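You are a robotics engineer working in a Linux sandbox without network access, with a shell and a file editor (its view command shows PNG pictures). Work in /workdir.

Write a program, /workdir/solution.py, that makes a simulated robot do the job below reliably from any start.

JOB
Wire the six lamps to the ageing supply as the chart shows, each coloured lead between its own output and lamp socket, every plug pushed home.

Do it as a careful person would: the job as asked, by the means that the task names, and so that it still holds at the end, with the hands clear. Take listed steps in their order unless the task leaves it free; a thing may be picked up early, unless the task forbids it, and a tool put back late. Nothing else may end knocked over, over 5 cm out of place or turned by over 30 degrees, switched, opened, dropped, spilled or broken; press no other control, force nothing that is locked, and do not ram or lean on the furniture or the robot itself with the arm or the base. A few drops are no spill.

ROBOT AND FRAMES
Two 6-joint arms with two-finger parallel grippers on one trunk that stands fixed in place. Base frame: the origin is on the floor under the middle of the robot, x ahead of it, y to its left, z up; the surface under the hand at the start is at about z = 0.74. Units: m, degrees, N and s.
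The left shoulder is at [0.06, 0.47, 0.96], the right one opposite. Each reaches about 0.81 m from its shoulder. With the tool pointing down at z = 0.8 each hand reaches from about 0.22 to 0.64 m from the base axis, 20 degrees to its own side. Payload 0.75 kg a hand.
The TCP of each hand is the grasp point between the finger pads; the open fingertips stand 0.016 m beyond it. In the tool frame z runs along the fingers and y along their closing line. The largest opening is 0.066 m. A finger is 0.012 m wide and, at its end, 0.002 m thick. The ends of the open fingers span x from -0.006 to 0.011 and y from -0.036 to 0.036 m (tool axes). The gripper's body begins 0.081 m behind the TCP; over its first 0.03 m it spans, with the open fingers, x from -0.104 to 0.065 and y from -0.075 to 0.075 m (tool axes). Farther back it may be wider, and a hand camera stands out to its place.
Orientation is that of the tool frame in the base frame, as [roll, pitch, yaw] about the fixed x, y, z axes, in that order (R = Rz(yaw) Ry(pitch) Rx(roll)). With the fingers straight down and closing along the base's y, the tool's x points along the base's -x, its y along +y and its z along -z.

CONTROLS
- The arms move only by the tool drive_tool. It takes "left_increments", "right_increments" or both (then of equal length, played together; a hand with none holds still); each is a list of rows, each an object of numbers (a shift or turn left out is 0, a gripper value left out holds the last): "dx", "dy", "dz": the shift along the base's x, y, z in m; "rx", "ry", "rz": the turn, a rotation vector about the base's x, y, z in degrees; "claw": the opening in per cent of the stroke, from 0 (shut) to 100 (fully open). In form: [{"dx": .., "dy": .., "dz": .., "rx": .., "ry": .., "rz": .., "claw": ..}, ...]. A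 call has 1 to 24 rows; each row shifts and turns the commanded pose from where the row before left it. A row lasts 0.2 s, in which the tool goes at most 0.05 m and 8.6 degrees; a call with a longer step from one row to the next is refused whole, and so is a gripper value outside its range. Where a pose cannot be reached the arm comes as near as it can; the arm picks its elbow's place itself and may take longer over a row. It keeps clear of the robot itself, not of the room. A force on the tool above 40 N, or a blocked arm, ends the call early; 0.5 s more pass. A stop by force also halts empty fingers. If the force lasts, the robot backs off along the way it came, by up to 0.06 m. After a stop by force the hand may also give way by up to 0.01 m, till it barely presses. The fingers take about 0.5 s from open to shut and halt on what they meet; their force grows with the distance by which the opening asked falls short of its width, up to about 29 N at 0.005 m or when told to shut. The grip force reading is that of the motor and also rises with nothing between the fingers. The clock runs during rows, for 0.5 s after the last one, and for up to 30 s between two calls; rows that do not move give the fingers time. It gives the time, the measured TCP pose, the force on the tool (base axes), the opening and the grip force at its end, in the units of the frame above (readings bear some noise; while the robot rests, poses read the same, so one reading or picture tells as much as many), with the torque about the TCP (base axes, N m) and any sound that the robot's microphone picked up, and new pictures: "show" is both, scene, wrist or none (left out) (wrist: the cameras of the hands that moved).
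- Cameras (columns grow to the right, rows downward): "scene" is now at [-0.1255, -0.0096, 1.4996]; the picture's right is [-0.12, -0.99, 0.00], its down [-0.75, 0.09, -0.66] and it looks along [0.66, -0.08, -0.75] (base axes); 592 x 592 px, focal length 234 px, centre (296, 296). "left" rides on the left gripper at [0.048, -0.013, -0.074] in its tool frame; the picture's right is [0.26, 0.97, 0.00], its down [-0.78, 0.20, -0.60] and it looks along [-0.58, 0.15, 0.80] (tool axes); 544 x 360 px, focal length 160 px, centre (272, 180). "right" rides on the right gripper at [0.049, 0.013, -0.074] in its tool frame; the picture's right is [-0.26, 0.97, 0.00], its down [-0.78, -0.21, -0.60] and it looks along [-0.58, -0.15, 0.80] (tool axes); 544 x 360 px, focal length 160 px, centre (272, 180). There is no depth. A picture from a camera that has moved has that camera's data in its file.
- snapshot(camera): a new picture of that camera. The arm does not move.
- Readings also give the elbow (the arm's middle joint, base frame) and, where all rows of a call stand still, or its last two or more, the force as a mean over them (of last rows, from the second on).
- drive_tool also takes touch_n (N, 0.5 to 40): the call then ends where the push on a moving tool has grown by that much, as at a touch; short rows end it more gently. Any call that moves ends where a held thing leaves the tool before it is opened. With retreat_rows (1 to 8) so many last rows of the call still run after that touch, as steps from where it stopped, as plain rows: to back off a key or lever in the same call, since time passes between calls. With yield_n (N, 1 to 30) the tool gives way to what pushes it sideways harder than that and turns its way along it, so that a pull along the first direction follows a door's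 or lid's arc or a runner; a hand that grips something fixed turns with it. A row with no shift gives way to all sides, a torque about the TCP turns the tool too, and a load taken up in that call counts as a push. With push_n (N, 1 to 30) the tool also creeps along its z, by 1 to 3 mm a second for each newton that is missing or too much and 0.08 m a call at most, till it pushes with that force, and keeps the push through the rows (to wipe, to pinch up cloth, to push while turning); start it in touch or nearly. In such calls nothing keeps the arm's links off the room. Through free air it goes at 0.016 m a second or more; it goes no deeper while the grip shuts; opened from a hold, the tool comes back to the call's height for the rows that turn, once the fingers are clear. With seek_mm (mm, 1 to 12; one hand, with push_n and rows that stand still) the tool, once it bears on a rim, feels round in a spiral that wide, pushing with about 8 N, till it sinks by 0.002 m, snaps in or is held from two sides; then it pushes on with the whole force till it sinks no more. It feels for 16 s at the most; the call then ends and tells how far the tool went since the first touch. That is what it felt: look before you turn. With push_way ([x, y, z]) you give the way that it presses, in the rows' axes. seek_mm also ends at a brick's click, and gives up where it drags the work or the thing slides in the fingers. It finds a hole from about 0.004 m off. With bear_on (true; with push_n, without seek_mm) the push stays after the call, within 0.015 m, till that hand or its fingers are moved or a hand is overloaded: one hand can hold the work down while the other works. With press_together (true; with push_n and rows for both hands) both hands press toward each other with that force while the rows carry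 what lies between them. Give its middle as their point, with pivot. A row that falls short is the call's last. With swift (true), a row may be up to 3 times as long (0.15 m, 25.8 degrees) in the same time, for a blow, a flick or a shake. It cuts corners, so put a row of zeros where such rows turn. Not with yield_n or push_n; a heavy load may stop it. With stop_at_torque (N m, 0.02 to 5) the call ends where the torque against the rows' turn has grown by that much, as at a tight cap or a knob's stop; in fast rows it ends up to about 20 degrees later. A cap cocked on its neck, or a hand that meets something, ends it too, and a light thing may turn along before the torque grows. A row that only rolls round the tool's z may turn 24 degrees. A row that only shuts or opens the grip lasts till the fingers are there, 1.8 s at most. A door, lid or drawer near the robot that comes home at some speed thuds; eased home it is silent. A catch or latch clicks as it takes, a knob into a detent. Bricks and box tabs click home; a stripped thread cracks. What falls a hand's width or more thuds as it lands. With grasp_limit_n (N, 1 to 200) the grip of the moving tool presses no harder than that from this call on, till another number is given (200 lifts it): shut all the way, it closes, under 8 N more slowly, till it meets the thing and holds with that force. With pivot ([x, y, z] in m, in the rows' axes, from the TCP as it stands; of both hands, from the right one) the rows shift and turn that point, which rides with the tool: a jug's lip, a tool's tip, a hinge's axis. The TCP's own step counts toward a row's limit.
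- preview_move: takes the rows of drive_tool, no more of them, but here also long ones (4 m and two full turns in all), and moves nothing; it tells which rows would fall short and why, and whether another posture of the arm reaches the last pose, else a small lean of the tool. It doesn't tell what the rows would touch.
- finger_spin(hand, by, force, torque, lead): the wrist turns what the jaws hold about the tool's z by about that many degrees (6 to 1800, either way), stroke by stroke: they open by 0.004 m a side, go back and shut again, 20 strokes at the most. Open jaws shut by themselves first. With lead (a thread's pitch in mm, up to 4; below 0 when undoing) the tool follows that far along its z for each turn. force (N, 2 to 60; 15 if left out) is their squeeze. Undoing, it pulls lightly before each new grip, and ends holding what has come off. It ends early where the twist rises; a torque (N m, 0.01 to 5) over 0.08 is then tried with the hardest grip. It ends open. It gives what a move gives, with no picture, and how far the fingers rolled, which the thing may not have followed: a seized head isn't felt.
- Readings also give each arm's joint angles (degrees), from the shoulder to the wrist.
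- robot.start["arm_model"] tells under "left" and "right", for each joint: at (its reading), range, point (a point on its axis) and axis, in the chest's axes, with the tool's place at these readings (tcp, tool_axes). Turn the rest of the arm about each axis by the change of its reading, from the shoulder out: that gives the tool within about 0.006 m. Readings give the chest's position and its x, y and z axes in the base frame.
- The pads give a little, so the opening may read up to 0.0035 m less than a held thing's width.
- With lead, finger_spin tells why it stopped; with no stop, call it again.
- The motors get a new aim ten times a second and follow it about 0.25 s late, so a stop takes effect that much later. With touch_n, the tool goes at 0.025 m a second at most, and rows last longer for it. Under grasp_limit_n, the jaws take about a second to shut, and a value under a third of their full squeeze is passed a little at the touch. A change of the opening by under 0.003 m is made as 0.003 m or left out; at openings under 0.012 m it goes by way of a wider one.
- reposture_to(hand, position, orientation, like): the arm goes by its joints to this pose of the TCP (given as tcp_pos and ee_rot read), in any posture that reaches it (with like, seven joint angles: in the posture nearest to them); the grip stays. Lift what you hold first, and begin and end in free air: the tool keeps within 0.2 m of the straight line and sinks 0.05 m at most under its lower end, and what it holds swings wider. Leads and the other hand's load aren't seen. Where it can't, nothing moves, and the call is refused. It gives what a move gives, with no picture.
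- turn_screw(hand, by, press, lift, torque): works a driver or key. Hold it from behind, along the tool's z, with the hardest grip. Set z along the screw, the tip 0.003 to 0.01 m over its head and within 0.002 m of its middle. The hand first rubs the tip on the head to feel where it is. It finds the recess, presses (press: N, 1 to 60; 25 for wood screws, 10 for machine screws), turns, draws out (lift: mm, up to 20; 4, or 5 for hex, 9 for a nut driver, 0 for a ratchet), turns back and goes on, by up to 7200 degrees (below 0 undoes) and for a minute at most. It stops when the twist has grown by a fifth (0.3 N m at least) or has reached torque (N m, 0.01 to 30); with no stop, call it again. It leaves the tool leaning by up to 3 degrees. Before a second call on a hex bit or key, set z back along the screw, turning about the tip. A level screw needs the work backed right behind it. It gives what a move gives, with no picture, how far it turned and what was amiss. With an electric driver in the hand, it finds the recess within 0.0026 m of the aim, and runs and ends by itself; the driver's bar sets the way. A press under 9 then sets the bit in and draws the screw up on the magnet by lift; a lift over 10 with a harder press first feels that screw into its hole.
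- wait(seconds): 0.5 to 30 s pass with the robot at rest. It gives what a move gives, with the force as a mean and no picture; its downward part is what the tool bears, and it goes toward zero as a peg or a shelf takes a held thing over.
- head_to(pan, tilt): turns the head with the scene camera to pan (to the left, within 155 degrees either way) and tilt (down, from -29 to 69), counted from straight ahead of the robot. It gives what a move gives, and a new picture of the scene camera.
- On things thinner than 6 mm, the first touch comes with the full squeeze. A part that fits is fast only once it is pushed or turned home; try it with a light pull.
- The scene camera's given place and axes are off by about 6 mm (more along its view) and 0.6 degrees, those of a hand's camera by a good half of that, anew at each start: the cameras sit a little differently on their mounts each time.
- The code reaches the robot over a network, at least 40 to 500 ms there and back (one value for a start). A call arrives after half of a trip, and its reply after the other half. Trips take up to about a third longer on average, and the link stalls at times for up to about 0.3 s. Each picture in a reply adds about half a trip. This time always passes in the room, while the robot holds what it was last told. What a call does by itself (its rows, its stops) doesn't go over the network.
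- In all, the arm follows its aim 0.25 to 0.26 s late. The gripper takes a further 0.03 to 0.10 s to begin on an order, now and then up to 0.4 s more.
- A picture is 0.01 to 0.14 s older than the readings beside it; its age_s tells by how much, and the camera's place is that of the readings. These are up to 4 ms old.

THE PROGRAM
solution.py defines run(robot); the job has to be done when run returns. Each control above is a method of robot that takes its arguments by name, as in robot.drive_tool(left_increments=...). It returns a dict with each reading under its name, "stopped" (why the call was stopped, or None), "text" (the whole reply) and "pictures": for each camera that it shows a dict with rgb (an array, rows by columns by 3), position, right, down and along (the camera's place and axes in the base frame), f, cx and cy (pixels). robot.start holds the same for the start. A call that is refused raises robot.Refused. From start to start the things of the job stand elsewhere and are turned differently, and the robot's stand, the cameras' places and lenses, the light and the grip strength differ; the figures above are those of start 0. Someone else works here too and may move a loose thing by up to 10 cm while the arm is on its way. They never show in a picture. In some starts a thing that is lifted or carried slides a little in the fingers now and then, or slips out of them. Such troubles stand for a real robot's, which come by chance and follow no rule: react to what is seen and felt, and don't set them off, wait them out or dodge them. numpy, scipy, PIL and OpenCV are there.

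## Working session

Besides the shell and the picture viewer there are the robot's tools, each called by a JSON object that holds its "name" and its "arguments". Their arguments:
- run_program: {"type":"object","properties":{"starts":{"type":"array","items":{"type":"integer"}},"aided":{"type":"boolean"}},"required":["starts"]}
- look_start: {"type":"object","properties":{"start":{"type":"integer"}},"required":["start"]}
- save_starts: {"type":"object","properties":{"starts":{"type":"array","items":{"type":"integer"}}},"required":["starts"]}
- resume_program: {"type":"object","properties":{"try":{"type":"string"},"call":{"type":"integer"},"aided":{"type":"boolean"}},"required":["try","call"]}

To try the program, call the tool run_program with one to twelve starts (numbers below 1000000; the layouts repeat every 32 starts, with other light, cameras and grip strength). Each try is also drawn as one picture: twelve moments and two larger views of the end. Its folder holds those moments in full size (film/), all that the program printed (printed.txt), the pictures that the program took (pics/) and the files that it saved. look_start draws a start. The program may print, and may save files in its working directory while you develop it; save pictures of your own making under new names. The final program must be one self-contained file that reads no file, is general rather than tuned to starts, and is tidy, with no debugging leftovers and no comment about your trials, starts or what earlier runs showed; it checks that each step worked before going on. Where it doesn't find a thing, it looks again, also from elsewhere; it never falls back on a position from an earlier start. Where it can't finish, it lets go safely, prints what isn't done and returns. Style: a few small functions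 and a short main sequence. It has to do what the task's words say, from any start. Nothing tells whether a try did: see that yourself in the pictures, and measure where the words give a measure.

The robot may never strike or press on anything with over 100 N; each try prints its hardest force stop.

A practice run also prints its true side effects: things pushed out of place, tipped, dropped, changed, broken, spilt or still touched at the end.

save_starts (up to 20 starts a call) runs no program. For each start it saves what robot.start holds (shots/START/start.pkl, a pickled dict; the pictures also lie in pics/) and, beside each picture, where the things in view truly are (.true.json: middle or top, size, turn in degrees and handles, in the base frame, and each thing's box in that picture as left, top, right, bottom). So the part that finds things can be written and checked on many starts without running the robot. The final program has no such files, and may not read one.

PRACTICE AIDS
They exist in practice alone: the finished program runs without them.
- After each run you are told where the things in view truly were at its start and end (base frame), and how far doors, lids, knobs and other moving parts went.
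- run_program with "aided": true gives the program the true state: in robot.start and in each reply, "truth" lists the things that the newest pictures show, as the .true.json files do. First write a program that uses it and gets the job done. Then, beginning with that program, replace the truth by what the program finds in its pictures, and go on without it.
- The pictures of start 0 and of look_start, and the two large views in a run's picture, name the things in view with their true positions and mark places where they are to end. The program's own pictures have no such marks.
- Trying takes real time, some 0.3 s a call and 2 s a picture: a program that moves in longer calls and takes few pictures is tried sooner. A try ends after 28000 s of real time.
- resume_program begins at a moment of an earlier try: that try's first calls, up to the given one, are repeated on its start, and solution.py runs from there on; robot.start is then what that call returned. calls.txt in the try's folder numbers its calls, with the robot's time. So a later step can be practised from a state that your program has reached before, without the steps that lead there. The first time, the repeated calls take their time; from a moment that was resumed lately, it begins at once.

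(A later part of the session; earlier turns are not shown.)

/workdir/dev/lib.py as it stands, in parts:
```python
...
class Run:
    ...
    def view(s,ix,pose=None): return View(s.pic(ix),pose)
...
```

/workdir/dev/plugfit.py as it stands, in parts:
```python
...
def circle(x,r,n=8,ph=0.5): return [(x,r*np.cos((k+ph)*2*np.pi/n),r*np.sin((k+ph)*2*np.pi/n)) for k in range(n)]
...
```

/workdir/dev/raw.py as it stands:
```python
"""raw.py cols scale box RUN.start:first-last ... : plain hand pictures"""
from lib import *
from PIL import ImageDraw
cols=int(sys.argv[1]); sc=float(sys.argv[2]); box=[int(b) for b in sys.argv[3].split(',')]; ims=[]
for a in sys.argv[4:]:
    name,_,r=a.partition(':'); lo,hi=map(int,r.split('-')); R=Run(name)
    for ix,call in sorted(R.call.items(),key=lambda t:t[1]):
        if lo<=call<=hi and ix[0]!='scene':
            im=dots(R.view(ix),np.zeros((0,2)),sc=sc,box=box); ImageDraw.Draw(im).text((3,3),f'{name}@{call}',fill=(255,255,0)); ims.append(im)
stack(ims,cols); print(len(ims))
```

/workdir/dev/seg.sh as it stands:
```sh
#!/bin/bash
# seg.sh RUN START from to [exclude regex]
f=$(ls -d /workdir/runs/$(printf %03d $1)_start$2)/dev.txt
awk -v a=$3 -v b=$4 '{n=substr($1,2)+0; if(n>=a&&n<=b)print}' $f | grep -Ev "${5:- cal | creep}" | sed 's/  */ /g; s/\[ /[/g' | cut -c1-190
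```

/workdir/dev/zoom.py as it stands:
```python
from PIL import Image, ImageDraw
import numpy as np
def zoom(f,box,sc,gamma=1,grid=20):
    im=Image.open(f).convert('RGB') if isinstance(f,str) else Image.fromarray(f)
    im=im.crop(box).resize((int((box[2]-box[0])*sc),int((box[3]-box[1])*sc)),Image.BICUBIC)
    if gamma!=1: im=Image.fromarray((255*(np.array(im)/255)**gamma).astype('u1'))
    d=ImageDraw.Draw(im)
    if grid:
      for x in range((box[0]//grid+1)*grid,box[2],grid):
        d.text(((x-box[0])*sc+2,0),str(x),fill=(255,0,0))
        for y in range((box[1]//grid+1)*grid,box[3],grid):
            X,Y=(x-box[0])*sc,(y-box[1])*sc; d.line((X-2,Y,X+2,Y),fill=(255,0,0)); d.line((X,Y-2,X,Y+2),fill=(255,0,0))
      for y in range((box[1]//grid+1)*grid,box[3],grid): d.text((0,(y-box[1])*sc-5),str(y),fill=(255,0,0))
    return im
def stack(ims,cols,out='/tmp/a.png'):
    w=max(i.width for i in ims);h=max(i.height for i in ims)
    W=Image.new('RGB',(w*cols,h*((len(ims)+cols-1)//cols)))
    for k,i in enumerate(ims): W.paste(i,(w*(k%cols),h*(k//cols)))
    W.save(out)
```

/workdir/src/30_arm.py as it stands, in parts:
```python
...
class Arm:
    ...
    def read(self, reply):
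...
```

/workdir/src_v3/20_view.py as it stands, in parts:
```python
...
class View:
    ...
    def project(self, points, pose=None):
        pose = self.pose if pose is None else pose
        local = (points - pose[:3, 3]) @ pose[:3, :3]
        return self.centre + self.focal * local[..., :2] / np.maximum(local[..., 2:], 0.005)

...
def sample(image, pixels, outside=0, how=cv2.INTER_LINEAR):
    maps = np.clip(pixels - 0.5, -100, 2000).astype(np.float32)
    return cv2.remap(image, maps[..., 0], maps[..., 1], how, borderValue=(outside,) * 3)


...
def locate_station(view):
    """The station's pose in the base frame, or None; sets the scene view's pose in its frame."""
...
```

View /tmp/a.png

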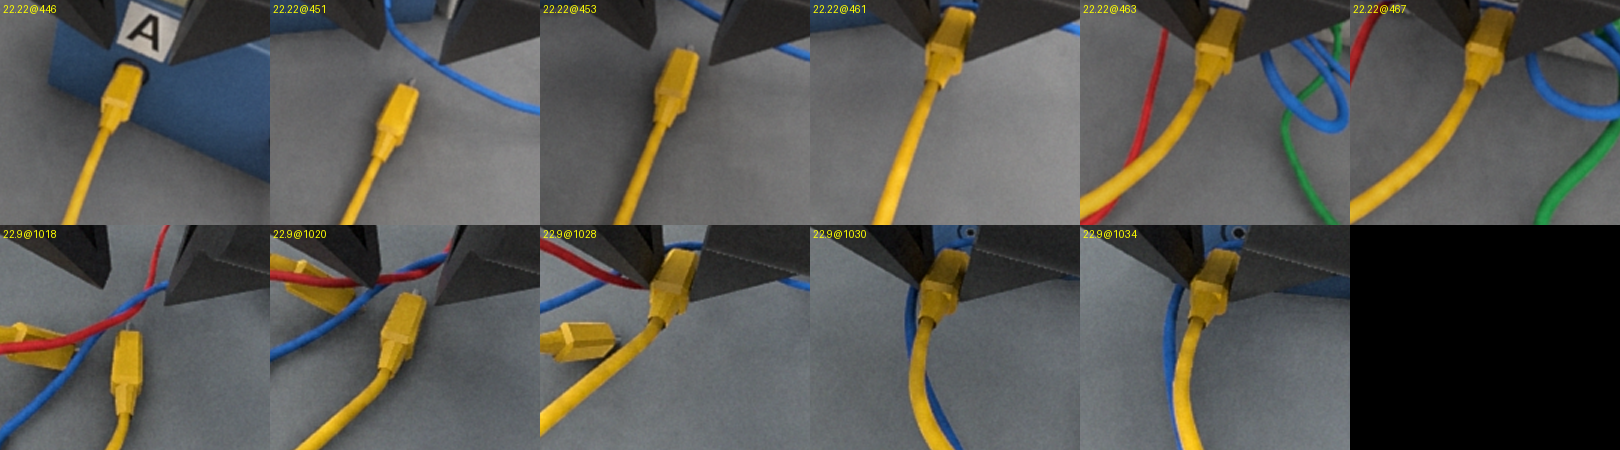

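```bash
cd /workdir/dev; for a in "17 575 604" "27 624 650" "28 615 635" "16 443 463" "29 540 560" "31 485 507"; do ./seg.sh 22 $a ' cal | creep| push |sunk|====='; done; cat > scm.py <<'EOF'
"""scm.py cols RUN.start:call,call... : rectified scene pictures at or after these calls, with tug marks"""
from lib import *
import re
cols=int(sys.argv[1]); ims=[]; res=0.0017 if cols<3 else 0.0022
for a in sys.argv[2:]:
    name,_,calls=a.partition(':'); R=Run(name)
    sc=sorted((c,ix) for ix,c in R.call.items() if ix[0]=='scene')
    v0=R.view(sc[1][1]); locate_station(v0); lines=open(R.dir+'/dev.txt').read().split('\n')
    tr=[(R.call[ix],d) for k,ix,d in R.notes if k=='trace']
    for c in map(int,calls.split(',')):
        call,ix=next(((a,b) for a,b in sc if a>=c),sc[-1]); nxt=next((a for a,b in sc if a>call),1e9)
        v=R.view(ix,v0.pose)
        y,x=np.meshgrid(np.arange(.6,-.6,-res),np.arange(.07,-.31,-res))
        im=sample(v.rgb,v.project(np.stack([x,y,0*x],-1)),how=cv2.INTER_CUBIC).clip(0,255).astype('u1')
        P=lambda p:(int((.6-p[1])/res),int((.07-p[0])/res))
        for l in lines:
            m=re.match(r'\[(\d+)\] (tug by|tug \w+|pick \w+ \(.*?\) \w+|lay down) \[(.*?)\]',l)
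            if m and call<=int(m[1])<nxt:
                p=np.array(m[3].split(),float)/(1 if 'lay' in m[2] else 1000)
                if m[2]=='tug by': cv2.arrowedLine(im,P(at),P(at+p),(255,0,255),1,cv2.LINE_AA,tipLength=.1)
                else: at=p[:3]; cv2.circle(im,P(at),9 if 'pick' in m[2] else 4,(0,0,0) if 'lay' in m[2] else (255,0,255),1,cv2.LINE_AA)
        for t,d in tr:
            if call<=t<nxt:
                for p in d['path'][::3]: cv2.circle(im,P(p),0,(0,0,0),-1)
        cv2.putText(im,f'{name}@{call}',(5,im.shape[0]-6),0,.5,(255,255,0)); ims.append(Image.fromarray(im))
stack(ims,cols)
EOF
python3 scm.py 2 22.17:575,604 22.27:624,650 22.28:615,635 22.16:443,463 22.29:540,560 22.31:485,507
```

```text
[576] found yellow 0.86[-48 433 45] 0.51[-85 432 150] 0.47[-235 414 -180] 0.44[-23 431 7]
[581] tug left [-91.4 416.6 2.5 0. 0. -2.5] (0, 15, 0) 89 103 [-26.57 418.39 2.5 ]
[584] cable -2 0.8774301682728485
[586] cable 1 0.9009846505197407
[593] closed [1.45 -0.71 0.01] 0.0 [-3.6 1.5 11. ]
[596] higher 0.0
[599] higher 0.0009
[602] higher 0.0019
[602] tug by [-68.59 140. 0. ]
[625] found white 1.18[-6 -419 -45] 0.70[-56 -428 -30] 0.68[-152 -370 142] 0.68[-29 -431 -15]
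[630] tug right [-68. -415.3 2.5 0. 0. -18.1] (0, 27, 0) 85 103 [-31.96 -391.29 2.5 ]
[633] cable -2 0.8203085798923091
[635] cable 0 0.5842330455780029
[642] closed [0.81 1.73 -0.55] 0.0 [-4.7 -3.6 3.3]
[645] higher 0.0
[648] higher 0.001
[648] tug by [-111.99 80. 0. ]
[616] found yellow 1.01[-52 432 52] 0.64[-31 425 7] 0.57[-166 393 -157] 0.55[-102 419 22]
[621] tug left [-102.6 406.9 2.5 0. 0. 5.6] (0, 27, 12) 85 103 [-19.34 423.1 2.5 ]
[624] cable 5 0.852749982623527
[626] cable 0 0.8730224370956421
[633] closed [-0.78 0.07 -0.84] 0.0011 [-0.9 0.4 4.3]
[633] tug by [-57.41 -160. 0. ]
[444] found orange 0.74[-17 -19 -7] 0.45[-138 -13 -172] 0.40[-29 -333 -60] 0.38[-152 -27 90]
[449] tug right [-148.2 -33.5 2.5 0. 0. 85.6] (0, 27, 0) 89 103 [-97.57 -5.55 2.5 ]
[452] cable 2 0.7762508229736952
[454] cable 0 0.8034518361091614
[461] closed [0.74 0.01 -0.38] 0.0023 [-5.7 -5.7 2.6]
[461] tug by [-51.79 100. 0. ]
[541] found orange 0.94[-97 -111 97] 0.57[-135 -176 112] 0.56[-27 -333 -37] 0.45[-107 -217 105]
[546] tug right [-115.8 -217.7 2.5 0. 0. -62.5] (0, 27, 0) 67 103 [-0.2 -336.94 2.5 ]
[549] cable -7 0.7591826283560008
[551] cable 1 0.7422459032376607
[558] closed [-0.83 -1.02 -0.75] 0.0025 [-5.1 -6.3 7.5]
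[558] tug by [-44.23 100. 0. ]
[486] found yellow 0.48[-30 325 157] 0.38[-67 291 -97] 0.31[-92 250 -120] 0.30[-42 390 75]
[491] tug left [-58.7 169.2 2.5 0. 0. 48.1] (0, 27, 0) 61 103 [-25.95 351.42 2.5 ]
[494] cable 8 0.7347810797058422
[496] cable 0 0.7801979184150696
[503] closed [-1.03 -0.25 -0.84] 0.0036 [-3.6 4.3 7.7]
[503] tug by [-101.33 -0. 0. ]
```

View /tmp/a.png

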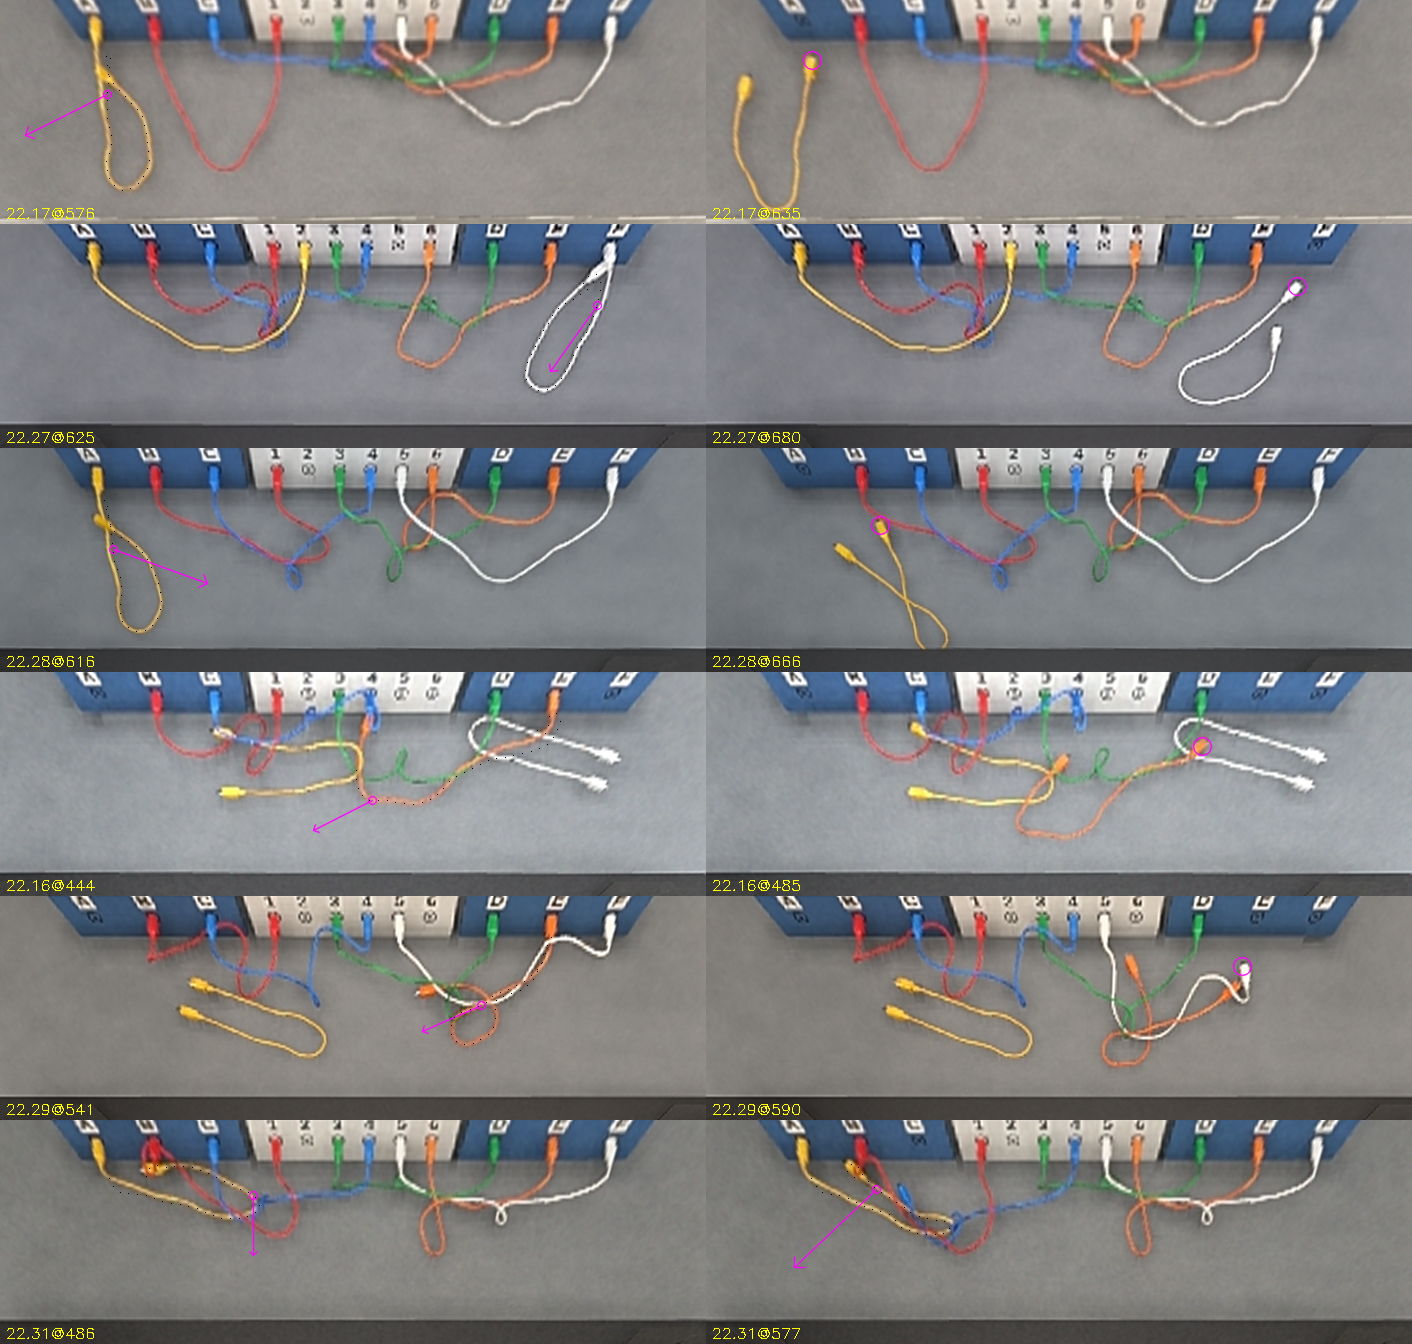

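```bash
cd /workdir/dev; python3 raw.py 6 1.1 160,20,400,220 22.29:537-537 22.27:184-184 22.28:358-358 22.3:384-384 22.9:953-953 22.16:372-374 22.22:402-404 22.27:683-685 22.17:321-327 22.9:672-678 22.16:195-197 22.17:266-268 22.27:253-255 22.28:593-595 22.29:593-595; for a in "16 370 374" "22 400 404" "27 681 685" "17 318 327" "9 670 678" "16 202 202" "17 273 273" "27 260 260" "28 600 600" "29 600 600"; do ./seg.sh 22 $a ' cal | creep| push |found|=====|cover|TROUBLE'; done
```

```text
25
[372] sight 0.87[-163.3 -180.9 5.1 -1. 6.2 -136.6]
[374] sight 0.76[-141.7 -161.7 7.6 2.8 -6.4 39.9]
[402] sight 0.78[-95.6 233.4 5.8 -1.7 5.4 78.3]
[404] sight 0.76[-95.8 244. 1.3 -53.1 -45.1 67.6]
[683] sight 0.86[-40.4 -402.1 5.1 1.4 9. -45. ]
[685] sight 0.92[-113.5 -364. 8.2 -2.7 0.7 -6.2] 0.86[-60.3 -381.6 7.8 3.7 -2.6 134.3]
[321] sight 0.81[-150.2 98.4 5.5 -10.9 4.7 149.6]
[321] pick left (15, 21, 10) True [-150.2 98.4 5.5 -10.9 4.7 149.6]
[324] sight 0.94[-150.3 98.3 5.5 -12.7 3.9 149.9]
[324] pick left (30, 21, 0) True [-150.3 98.3 5.5 -12.7 3.9 149.9]
[327] sight 0.93[-150.3 98.1 5.4 -14.8 3.2 150.5]
[670] sight 0.83[-102.9 44.1 6.2 -2.4 -17.6 56.1]
[670] pick left (0, 21, 0) True [-102.9 44.1 6.2 -2.4 -17.6 56.1]
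[674] sight 0.82[-114.3 31.9 5.5 6.7 -32.2 -121.9]
[674] pick left (0, 27, 10) True [-114.3 31.9 5.5 6.7 -32.2 -121.9]
[678] sight 0.89[-102.6 44. 6.3 1.6 -15. 54. ]
[202] sunk [-0.03 -0.27 -6.56] [-0.4 1.5 2.5]
[273] sunk [-1.18 0.92 -5.51] [1.8 -1.9 3.2]
[260] sunk [0.58 -0.25 -6.49] [-9.3 16.7 23.6]
[600] sunk [-6.3 2.75 -5.99] [0.3 0.5 18.6]
[600] sunk [-4.83 3.67 -4.4 ] [-6. -6.4 18.1]
```

View /tmp/a.png

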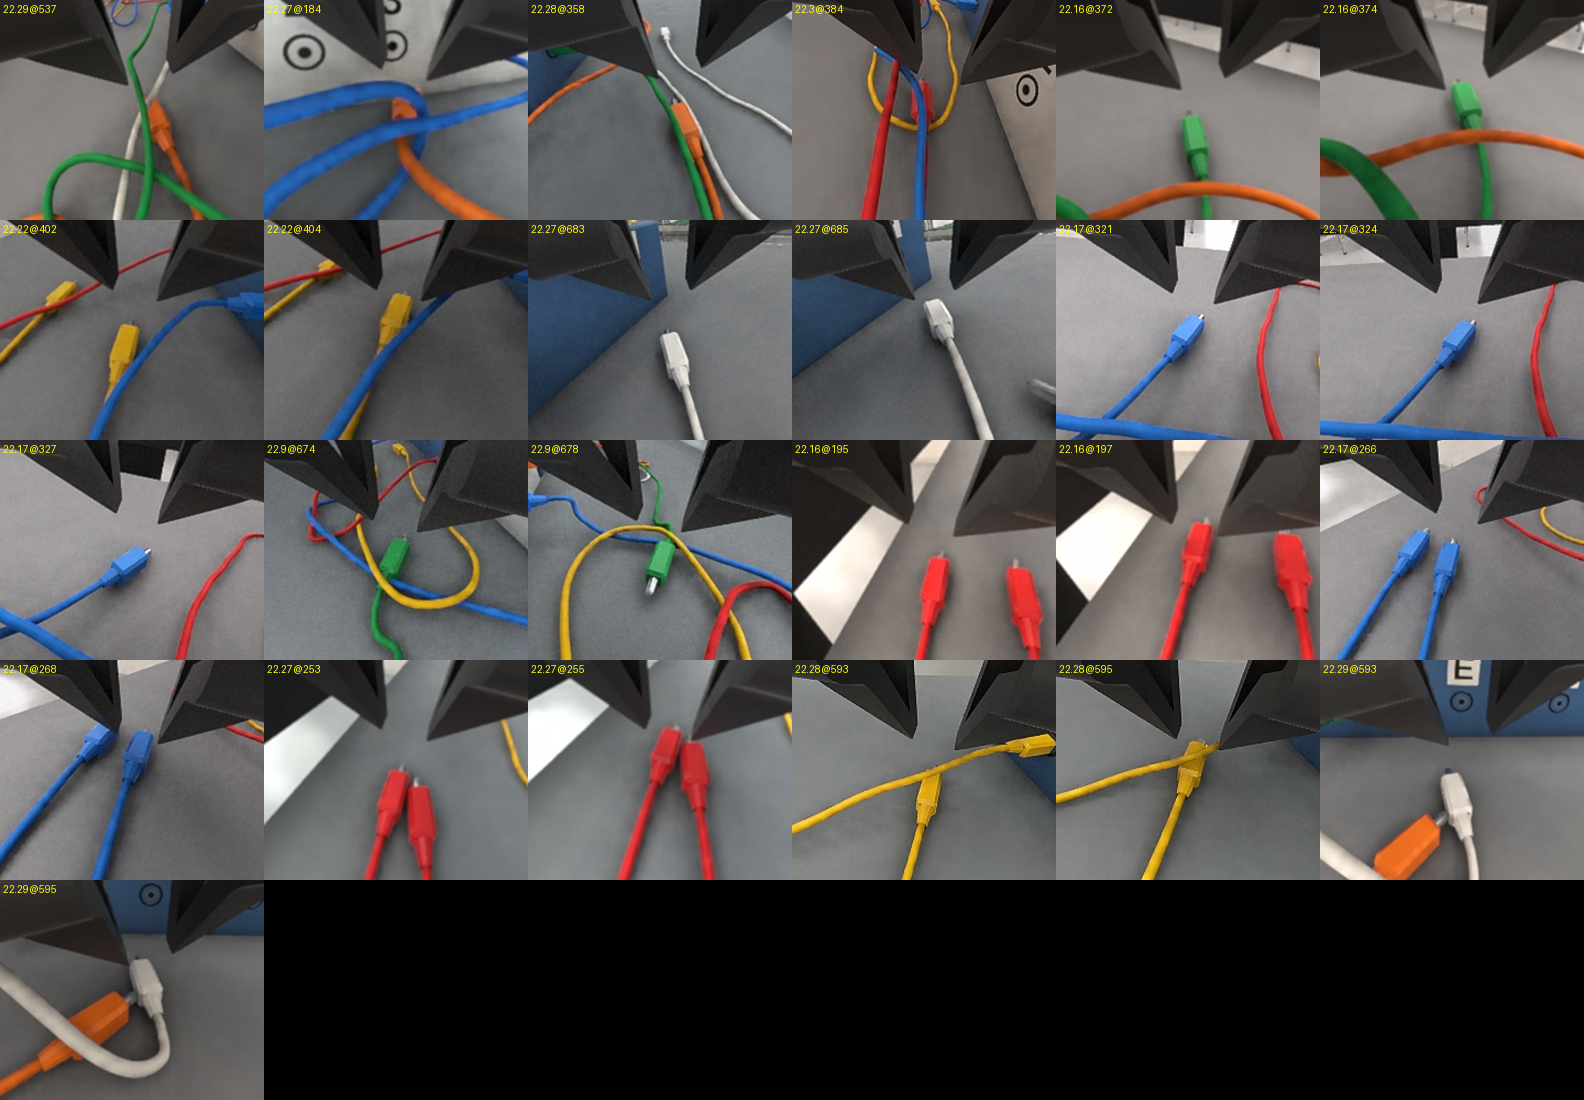

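```bash
cd /workdir && ls && wc -l src/*.py && cat build.sh && cat src/10_geom.py src/20_view.py
```

```text
build.sh
dev
exp
pics
runs
shots
solution.py
src
src_v0
src_v1
src_v2
src_v3
start0
   87 src/10_geom.py
  192 src/20_view.py
  121 src/25_plug.py
  309 src/30_arm.py
   86 src/40_cell.py
  152 src/50_see.py
   77 src/60_grip.py
  166 src/70_handle.py
  124 src/80_tug.py
   88 src/90_job.py
 1402 total
#!/bin/bash
# usage: build.sh [experiment file]  (dev build with logging)
cd /workdir; cat src/*.py $1 dev/hook.py > solution.py; python3 -c "import ast;ast.parse(open('solution.py').read())"
"""Wire six lamps to the ageing supply.

All places are in the station's frame: the origin lies on the bench under the middle of the
supply's front, x points into the supply, y to the left and z up. Lengths are in metres.
"""
import contextlib
import functools
import itertools

import cv2
import numpy as np
from scipy.ndimage import gaussian_filter1d
from scipy.spatial.transform import Rotation

MM = 0.001
BENCH_Z = 0.74
OPENING = 24 * MM
CABLE_Z = 2.5 * MM
SOCKET_Z = 40 * MM
SOCKET_Y = dict(zip("123456ABCDEF", MM * np.array(
    [125, 75, 25, -25, -75, -125, 414.4, 320.2, 226.1, -226.1, -320.2, -414.4])))


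class Trouble(Exception):
    """A step did not work; the caller may look again and retry."""


# ---------------------------------------------------------------- geometry

def rotation(vector):
    return cv2.Rodrigues(np.array(vector, float))[0]


def rotvec(matrix):
    return Rotation.from_matrix(matrix).as_rotvec()


def frame(place=(0, 0, 0), turn=np.eye(3)):
    pose = np.eye(4)
    pose[:3, :3], pose[:3, 3] = turn, place
    return pose


def turned(axis, degrees):
    return frame(turn=rotation(np.eye(3)["xyz".index(axis)] * np.radians(degrees)))


def apply(pose, points):
    return np.asarray(points) @ pose[:3, :3].T + pose[:3, 3]


def nudged(pose, step):
    """The pose shifted by step[:3] and turned about its own origin by step[3:]."""
    return frame(pose[:3, 3] + step[:3], rotation(step[3:]) @ pose[:3, :3])


def gap(pose, goal):
    """The step that nudges pose onto goal."""
    return np.r_[goal[:3, 3] - pose[:3, 3], rotvec(goal[:3, :3] @ pose[:3, :3].T)]


def shifted(pose, x=0.0, y=0.0, z=0.0):
    return frame((x, y, z)) @ pose


def slopes(function, size):
    """Numerical derivative at zero, with the argument's index last."""
    base = function(np.zeros(size))
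    return np.stack([(function(step) - base) / 1e-5 for step in 1e-5 * np.eye(size)], -1)


def spread(shift, turn, about=np.eye(4)):
    """Covariance of a pose from its deviations in mm and degrees along the axes of about."""
    carry = np.kron(np.eye(2), about[:3, :3])
    carry[:3, 3:] = np.cross(about[:3, 3], about[:3, :3].T).T
    return carry @ np.diag(np.r_[np.ones(3) * shift * MM, np.radians(np.ones(3) * turn)] ** 2) @ carry.T


def unit(vectors):
    return vectors / (np.linalg.norm(vectors, axis=-1, keepdims=True) + 1e-12)


def tool_pose(place, heading=0.0, tilt=0.0, lean=0.0):
    """Fingers down, tilted towards the heading and leant about it."""
    return (frame(place) @ turned("z", heading) @ turned("x", lean) @ turned("y", -tilt)
            @ frame(turn=np.diag([-1.0, 1.0, -1.0])))


# ---------------------------------------------------------------- pictures

class View:
    """A picture and the pose of its camera."""

    def __init__(self, picture, pose=None):
        self.rgb = picture["rgb"].astype(np.float32)
        self.focal = picture["f"]
        self.centre = np.array([picture["cx"], picture["cy"]])
        axes = np.array([picture["right"], picture["down"], picture["along"]]).T
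        self.stated = frame(picture["position"], Rotation.from_matrix(axes).as_matrix())
        self.pose = self.stated if pose is None else pose
        self.hidden = np.zeros(self.rgb.shape[:2], np.float32)

    def project(self, points, pose=None):
        pose = self.pose if pose is None else pose
        local = (points - pose[:3, 3]) @ pose[:3, :3]
        return self.centre + self.focal * local[..., :2] / np.maximum(local[..., 2:], 0.005)

    def clear(self, pixels):
        """Which pixels lie in the picture and beside the fingers."""
        return sample(self.hidden, pixels[None], outside=1)[0] < 0.01


def sample(image, pixels, outside=0, how=cv2.INTER_LINEAR):
    maps = np.clip(pixels - 0.5, -100, 2000).astype(np.float32)
    return cv2.remap(image, maps[..., 0], maps[..., 1], how, borderValue=(outside,) * 3)


def edge_normals(view, points, outward):
    """Pixels of edge points and the edges' normals there; outward is (tangent, side)."""
    pixels = view.project(points)
    tangent = unit(view.project(points + 1e-4 * outward[0]) - pixels)
    normal = tangent[:, ::-1] * [-1, 1]
    side = view.project(points + 1e-4 * outward[1]) - pixels
    return pixels, normal * np.sign((normal * side).sum(1))[:, None]


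def find_edges(image, pixels, normals, reach, kind="rise"):
    """Search along the normals for a "rise" in brightness, for any "change", or for a dark "line".

    Returns the pixels found and the strength there, 0 where there is no peak."""
    steps = np.arange(-reach - 3, reach + 3.01, 0.25)
    path = pixels[:, None] + normals[:, None] * steps[:, None]
    beside = normals[:, None, ::-1] * [-0.8, 0.8]
    profile = sum(sample(image, path + k * beside, how=cv2.INTER_CUBIC) for k in (-1, 0, 1)) / 3
    if kind == "line":
        response = 24 * gaussian_filter1d(profile, 3.5, axis=1, order=2)
    else:
        response = 4 * gaussian_filter1d(profile, 2.5, axis=1, order=1)
    if kind == "change":
        response = np.abs(response)
    left, mid, right = response[:, 11:-13], response[:, 12:-12], response[:, 13:-11]
    steps = steps[12:-12]
    peaks = np.where((mid > left) & (mid >= right), mid, 0)
    best = (peaks * np.exp(-0.5 * (steps / reach) ** 2)).argmax(1)
    at = np.arange(len(pixels)), best
    bend = np.minimum(left[at] - 2 * mid[at] + right[at], -1e-6)
    offset = steps[best] + 0.125 * np.clip((left[at] - right[at]) / bend, -1, 1)
    return pixels + normals * offset[:, None], peaks[at]


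def robust_step(misses, slope, offset, covariance, scale, noise=0.5):
    """Least squares on pixel misses with outliers damped and a prior centred on -offset."""
    prior = np.linalg.inv(covariance)
    step = np.zeros(len(prior))
    for _ in range(8):
        weight = 1 / (1 + ((misses + slope @ step) / scale) ** 2) ** 2 / noise ** 2
        information = slope.T @ (slope * weight[:, None]) + prior
        step = -np.linalg.solve(information, slope.T @ (weight * misses) + prior @ offset)
    return step, np.linalg.inv(information)


# ---------------------------------------------------------------- the station's front

def front_edges():
    """Edge points on the front: place, way towards the brighter side, and whether on a ring."""
    rows = []

    def line(a, b, bright, count, x=0.0):
        for t in (np.arange(count) + 0.5) / count:
            rows.append((x, *(np.array(a) * (1 - t) + np.array(b) * t), 0, *bright, 0))

    def label(y0, y1, z0, z1, inward, count):
        line((y0 + 3, z0), (y1 - 3, z0), (0, inward), count, -0.4)
        line((y0 + 3, z1), (y1 - 3, z1), (0, -inward), count, -0.4)
        line((y0, z0 + 3), (y0, z1 - 3), (inward, 0), 4, -0.4)
        line((y1, z0 + 3), (y1, z1 - 3), (-inward, 0), 4, -0.4)

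    for name, y in SOCKET_Y.items():
        for angle in np.arange(20) * np.pi / 10:
            c, s = np.cos(angle), np.sin(angle)
            rows.append((0, y / MM + 9.3 * c, SOCKET_Z / MM + 9.3 * s, 0, c, s, 1))
        if name.isalpha():
            label(y / MM - 13.35, y / MM + 13.35, 55.75, 82.45, 1, 4)
    label(-29.5, 139.6, 84.85, 97.5, -1, 24)
    label(-129.45, -80.6, 84.5, 97.7, -1, 6)
    line((-158, 3), (158, 3), (0, 1), 40)
    for side in (1, -1):
        line((185 * side, 1.9), (456 * side, 1.9), (0, -1), 32)
        line((461.2 * side, 10), (461.2 * side, 82), (side, 0), 8)
    rows = np.array(rows)
    return rows[:, :3] * MM, rows[:, 3:6], rows[:, 6] > 0


FRONT_POINTS, FRONT_SIDES, FRONT_RINGS = front_edges()


def fit_front(view, covariance, centre, reaches, use=True):
    """Refine view.pose on the front's edges. Returns its covariance, and for each
    edge point whether it should show and whether it was found."""
    tangents = np.cross(FRONT_SIDES, [1, 0, 0])
    for reach in reaches:
        pixels, normals = edge_normals(view, FRONT_POINTS, (tangents, FRONT_SIDES))
        steps, rises = find_edges(view.rgb[..., 0].copy(), pixels, normals, reach)
        lines, depths = find_edges(view.rgb[..., 2].copy(), pixels, normals, reach, "line")
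        found = np.where(FRONT_RINGS[:, None], lines, steps)
        shows = use & view.clear(pixels + 2 * normals) & view.clear(pixels - 2 * normals)
        seen = shows & (np.where(FRONT_RINGS, depths, rises) > 5)

        def misses(step):
            return ((view.project(FRONT_POINTS, nudged(view.pose, step)) - found) * normals).sum(1)

        step, left = robust_step(misses(np.zeros(6))[seen], slopes(misses, 6)[seen],
                                 gap(centre, view.pose), covariance, reach / 3, noise=1.0)
        view.pose = nudged(view.pose, step)
    return left, shows, seen & (np.abs(misses(np.zeros(6))) < 0.7)


def find_rings(view):
    """Pixels of the socket rings, and whether each lies on a blue rack."""
    y, z = np.meshgrid(np.arange(-0.54, 0.54, MM), np.arange(-0.03, 0.11, MM))
    pixels = view.project(np.stack([0 * y, y, z], -1))
    front = sample(view.rgb, pixels, how=cv2.INTER_CUBIC)
    r = np.hypot(*np.mgrid[-13:14, -13:14]).astype(np.float32)
    score = np.max([cv2.matchTemplate(
        front[..., 2], -np.maximum(np.exp(-(r - size) ** 2 / 4), 1.3 * np.exp(-r ** 2 / 11.5)),
        cv2.TM_CCOEFF_NORMED) for size in (8.3, 9.3, 10.4)], 0)
    peaks = tuple(np.argwhere((score > 0.55) & (score == cv2.dilate(score, np.ones((21, 21))))).T + 13)
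    colour = cv2.blur(front, (21, 21))[peaks]
    return pixels[peaks], colour[:, 2] > 1.35 * colour[:, 0]


def match_rings(view, covariance):
    """Set view.pose roughly by the pairing of rings with sockets that explains most of them."""
    rings, blue = find_rings(view)
    sockets = np.array([(0, y, SOCKET_Z) for y in SOCKET_Y.values()])
    pixels = view.project(sockets)
    slope = slopes(lambda step: view.project(sockets, nudged(view.pose, step)), 6)
    prior = np.linalg.inv(covariance)
    pairs = [(i, k) for i in range(len(rings)) for k in range(12)
             if blue[i] == (k > 5) and np.linalg.norm(rings[i] - pixels[k]) < 80]
    best = (0, np.zeros(6))
    for chosen in itertools.combinations(pairs, 2):
        if chosen[0][0] == chosen[1][0] or chosen[0][1] == chosen[1][1]:
            continue
        for within in (12, 6, 4):
            a = np.vstack([slope[k] for _, k in chosen])
            b = np.concatenate([rings[i] - pixels[k] for i, k in chosen])
            step = np.linalg.solve(a.T @ a + prior, a.T @ b)
            moved = pixels + slope @ step
            chosen = [(i, k) for i, k in pairs if np.linalg.norm(rings[i] - moved[k]) < within] or chosen
        best = max(best, (len(chosen) - 0.1 * step @ prior @ step, step), key=lambda b: b[0])
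    view.pose = nudged(view.pose, best[1])


def locate_station(view):
    """The station's pose in the base frame, or None; sets the scene view's pose in its frame."""
    red, _, blue = np.moveaxis(cv2.GaussianBlur(view.rgb, (0, 0), 0.8), -1, 0)
    blueness = np.clip((blue - red) / (blue + red + 10) * 5 - 0.5, 0, 1)
    rack = np.linspace(0.19, 0.45, 12)
    probes = [(0, side * y, z, weight) for side in (1, -1) for y, z, weight in
              [(y, 0.01, 1) for y in rack] + [(y, -0.012, -1) for y in rack] +
              [(y, z, w) for y, w in ((0.155, -1), (0.19, 1), (0.45, 1), (0.475, -1)) for z in (0.02, 0.04, 0.06)]]
    probes = np.array(probes)
    x, y = (a.ravel() for a in np.meshgrid(np.arange(0.4, 0.72, 0.005), np.arange(-0.25, 0.25, 0.005)))
    places = np.c_[x, y, 0 * x + BENCH_Z]
    options = []
    for yaw in np.arange(-12, 12.1, 1.0):
        points = places[:, None] + apply(turned("z", yaw), probes[:, :3])
        score = sample(blueness, view.project(points, view.stated)) @ probes[:, 3]
        options.append((score.max() - 0.05 * abs(yaw), tuple(places[score.argmax()]), yaw))
    score, place, yaw = max(options)
    if score < 15:
        return None
    station = frame(place) @ turned("z", yaw)
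    view.pose = np.linalg.inv(station) @ view.stated
    fit_front(view, spread((15, 15, 5), (0.6, 0.6, 1.5)), view.pose,
              (2, 2, 1.5, 1.5, 1), ~FRONT_RINGS)
    return station
```

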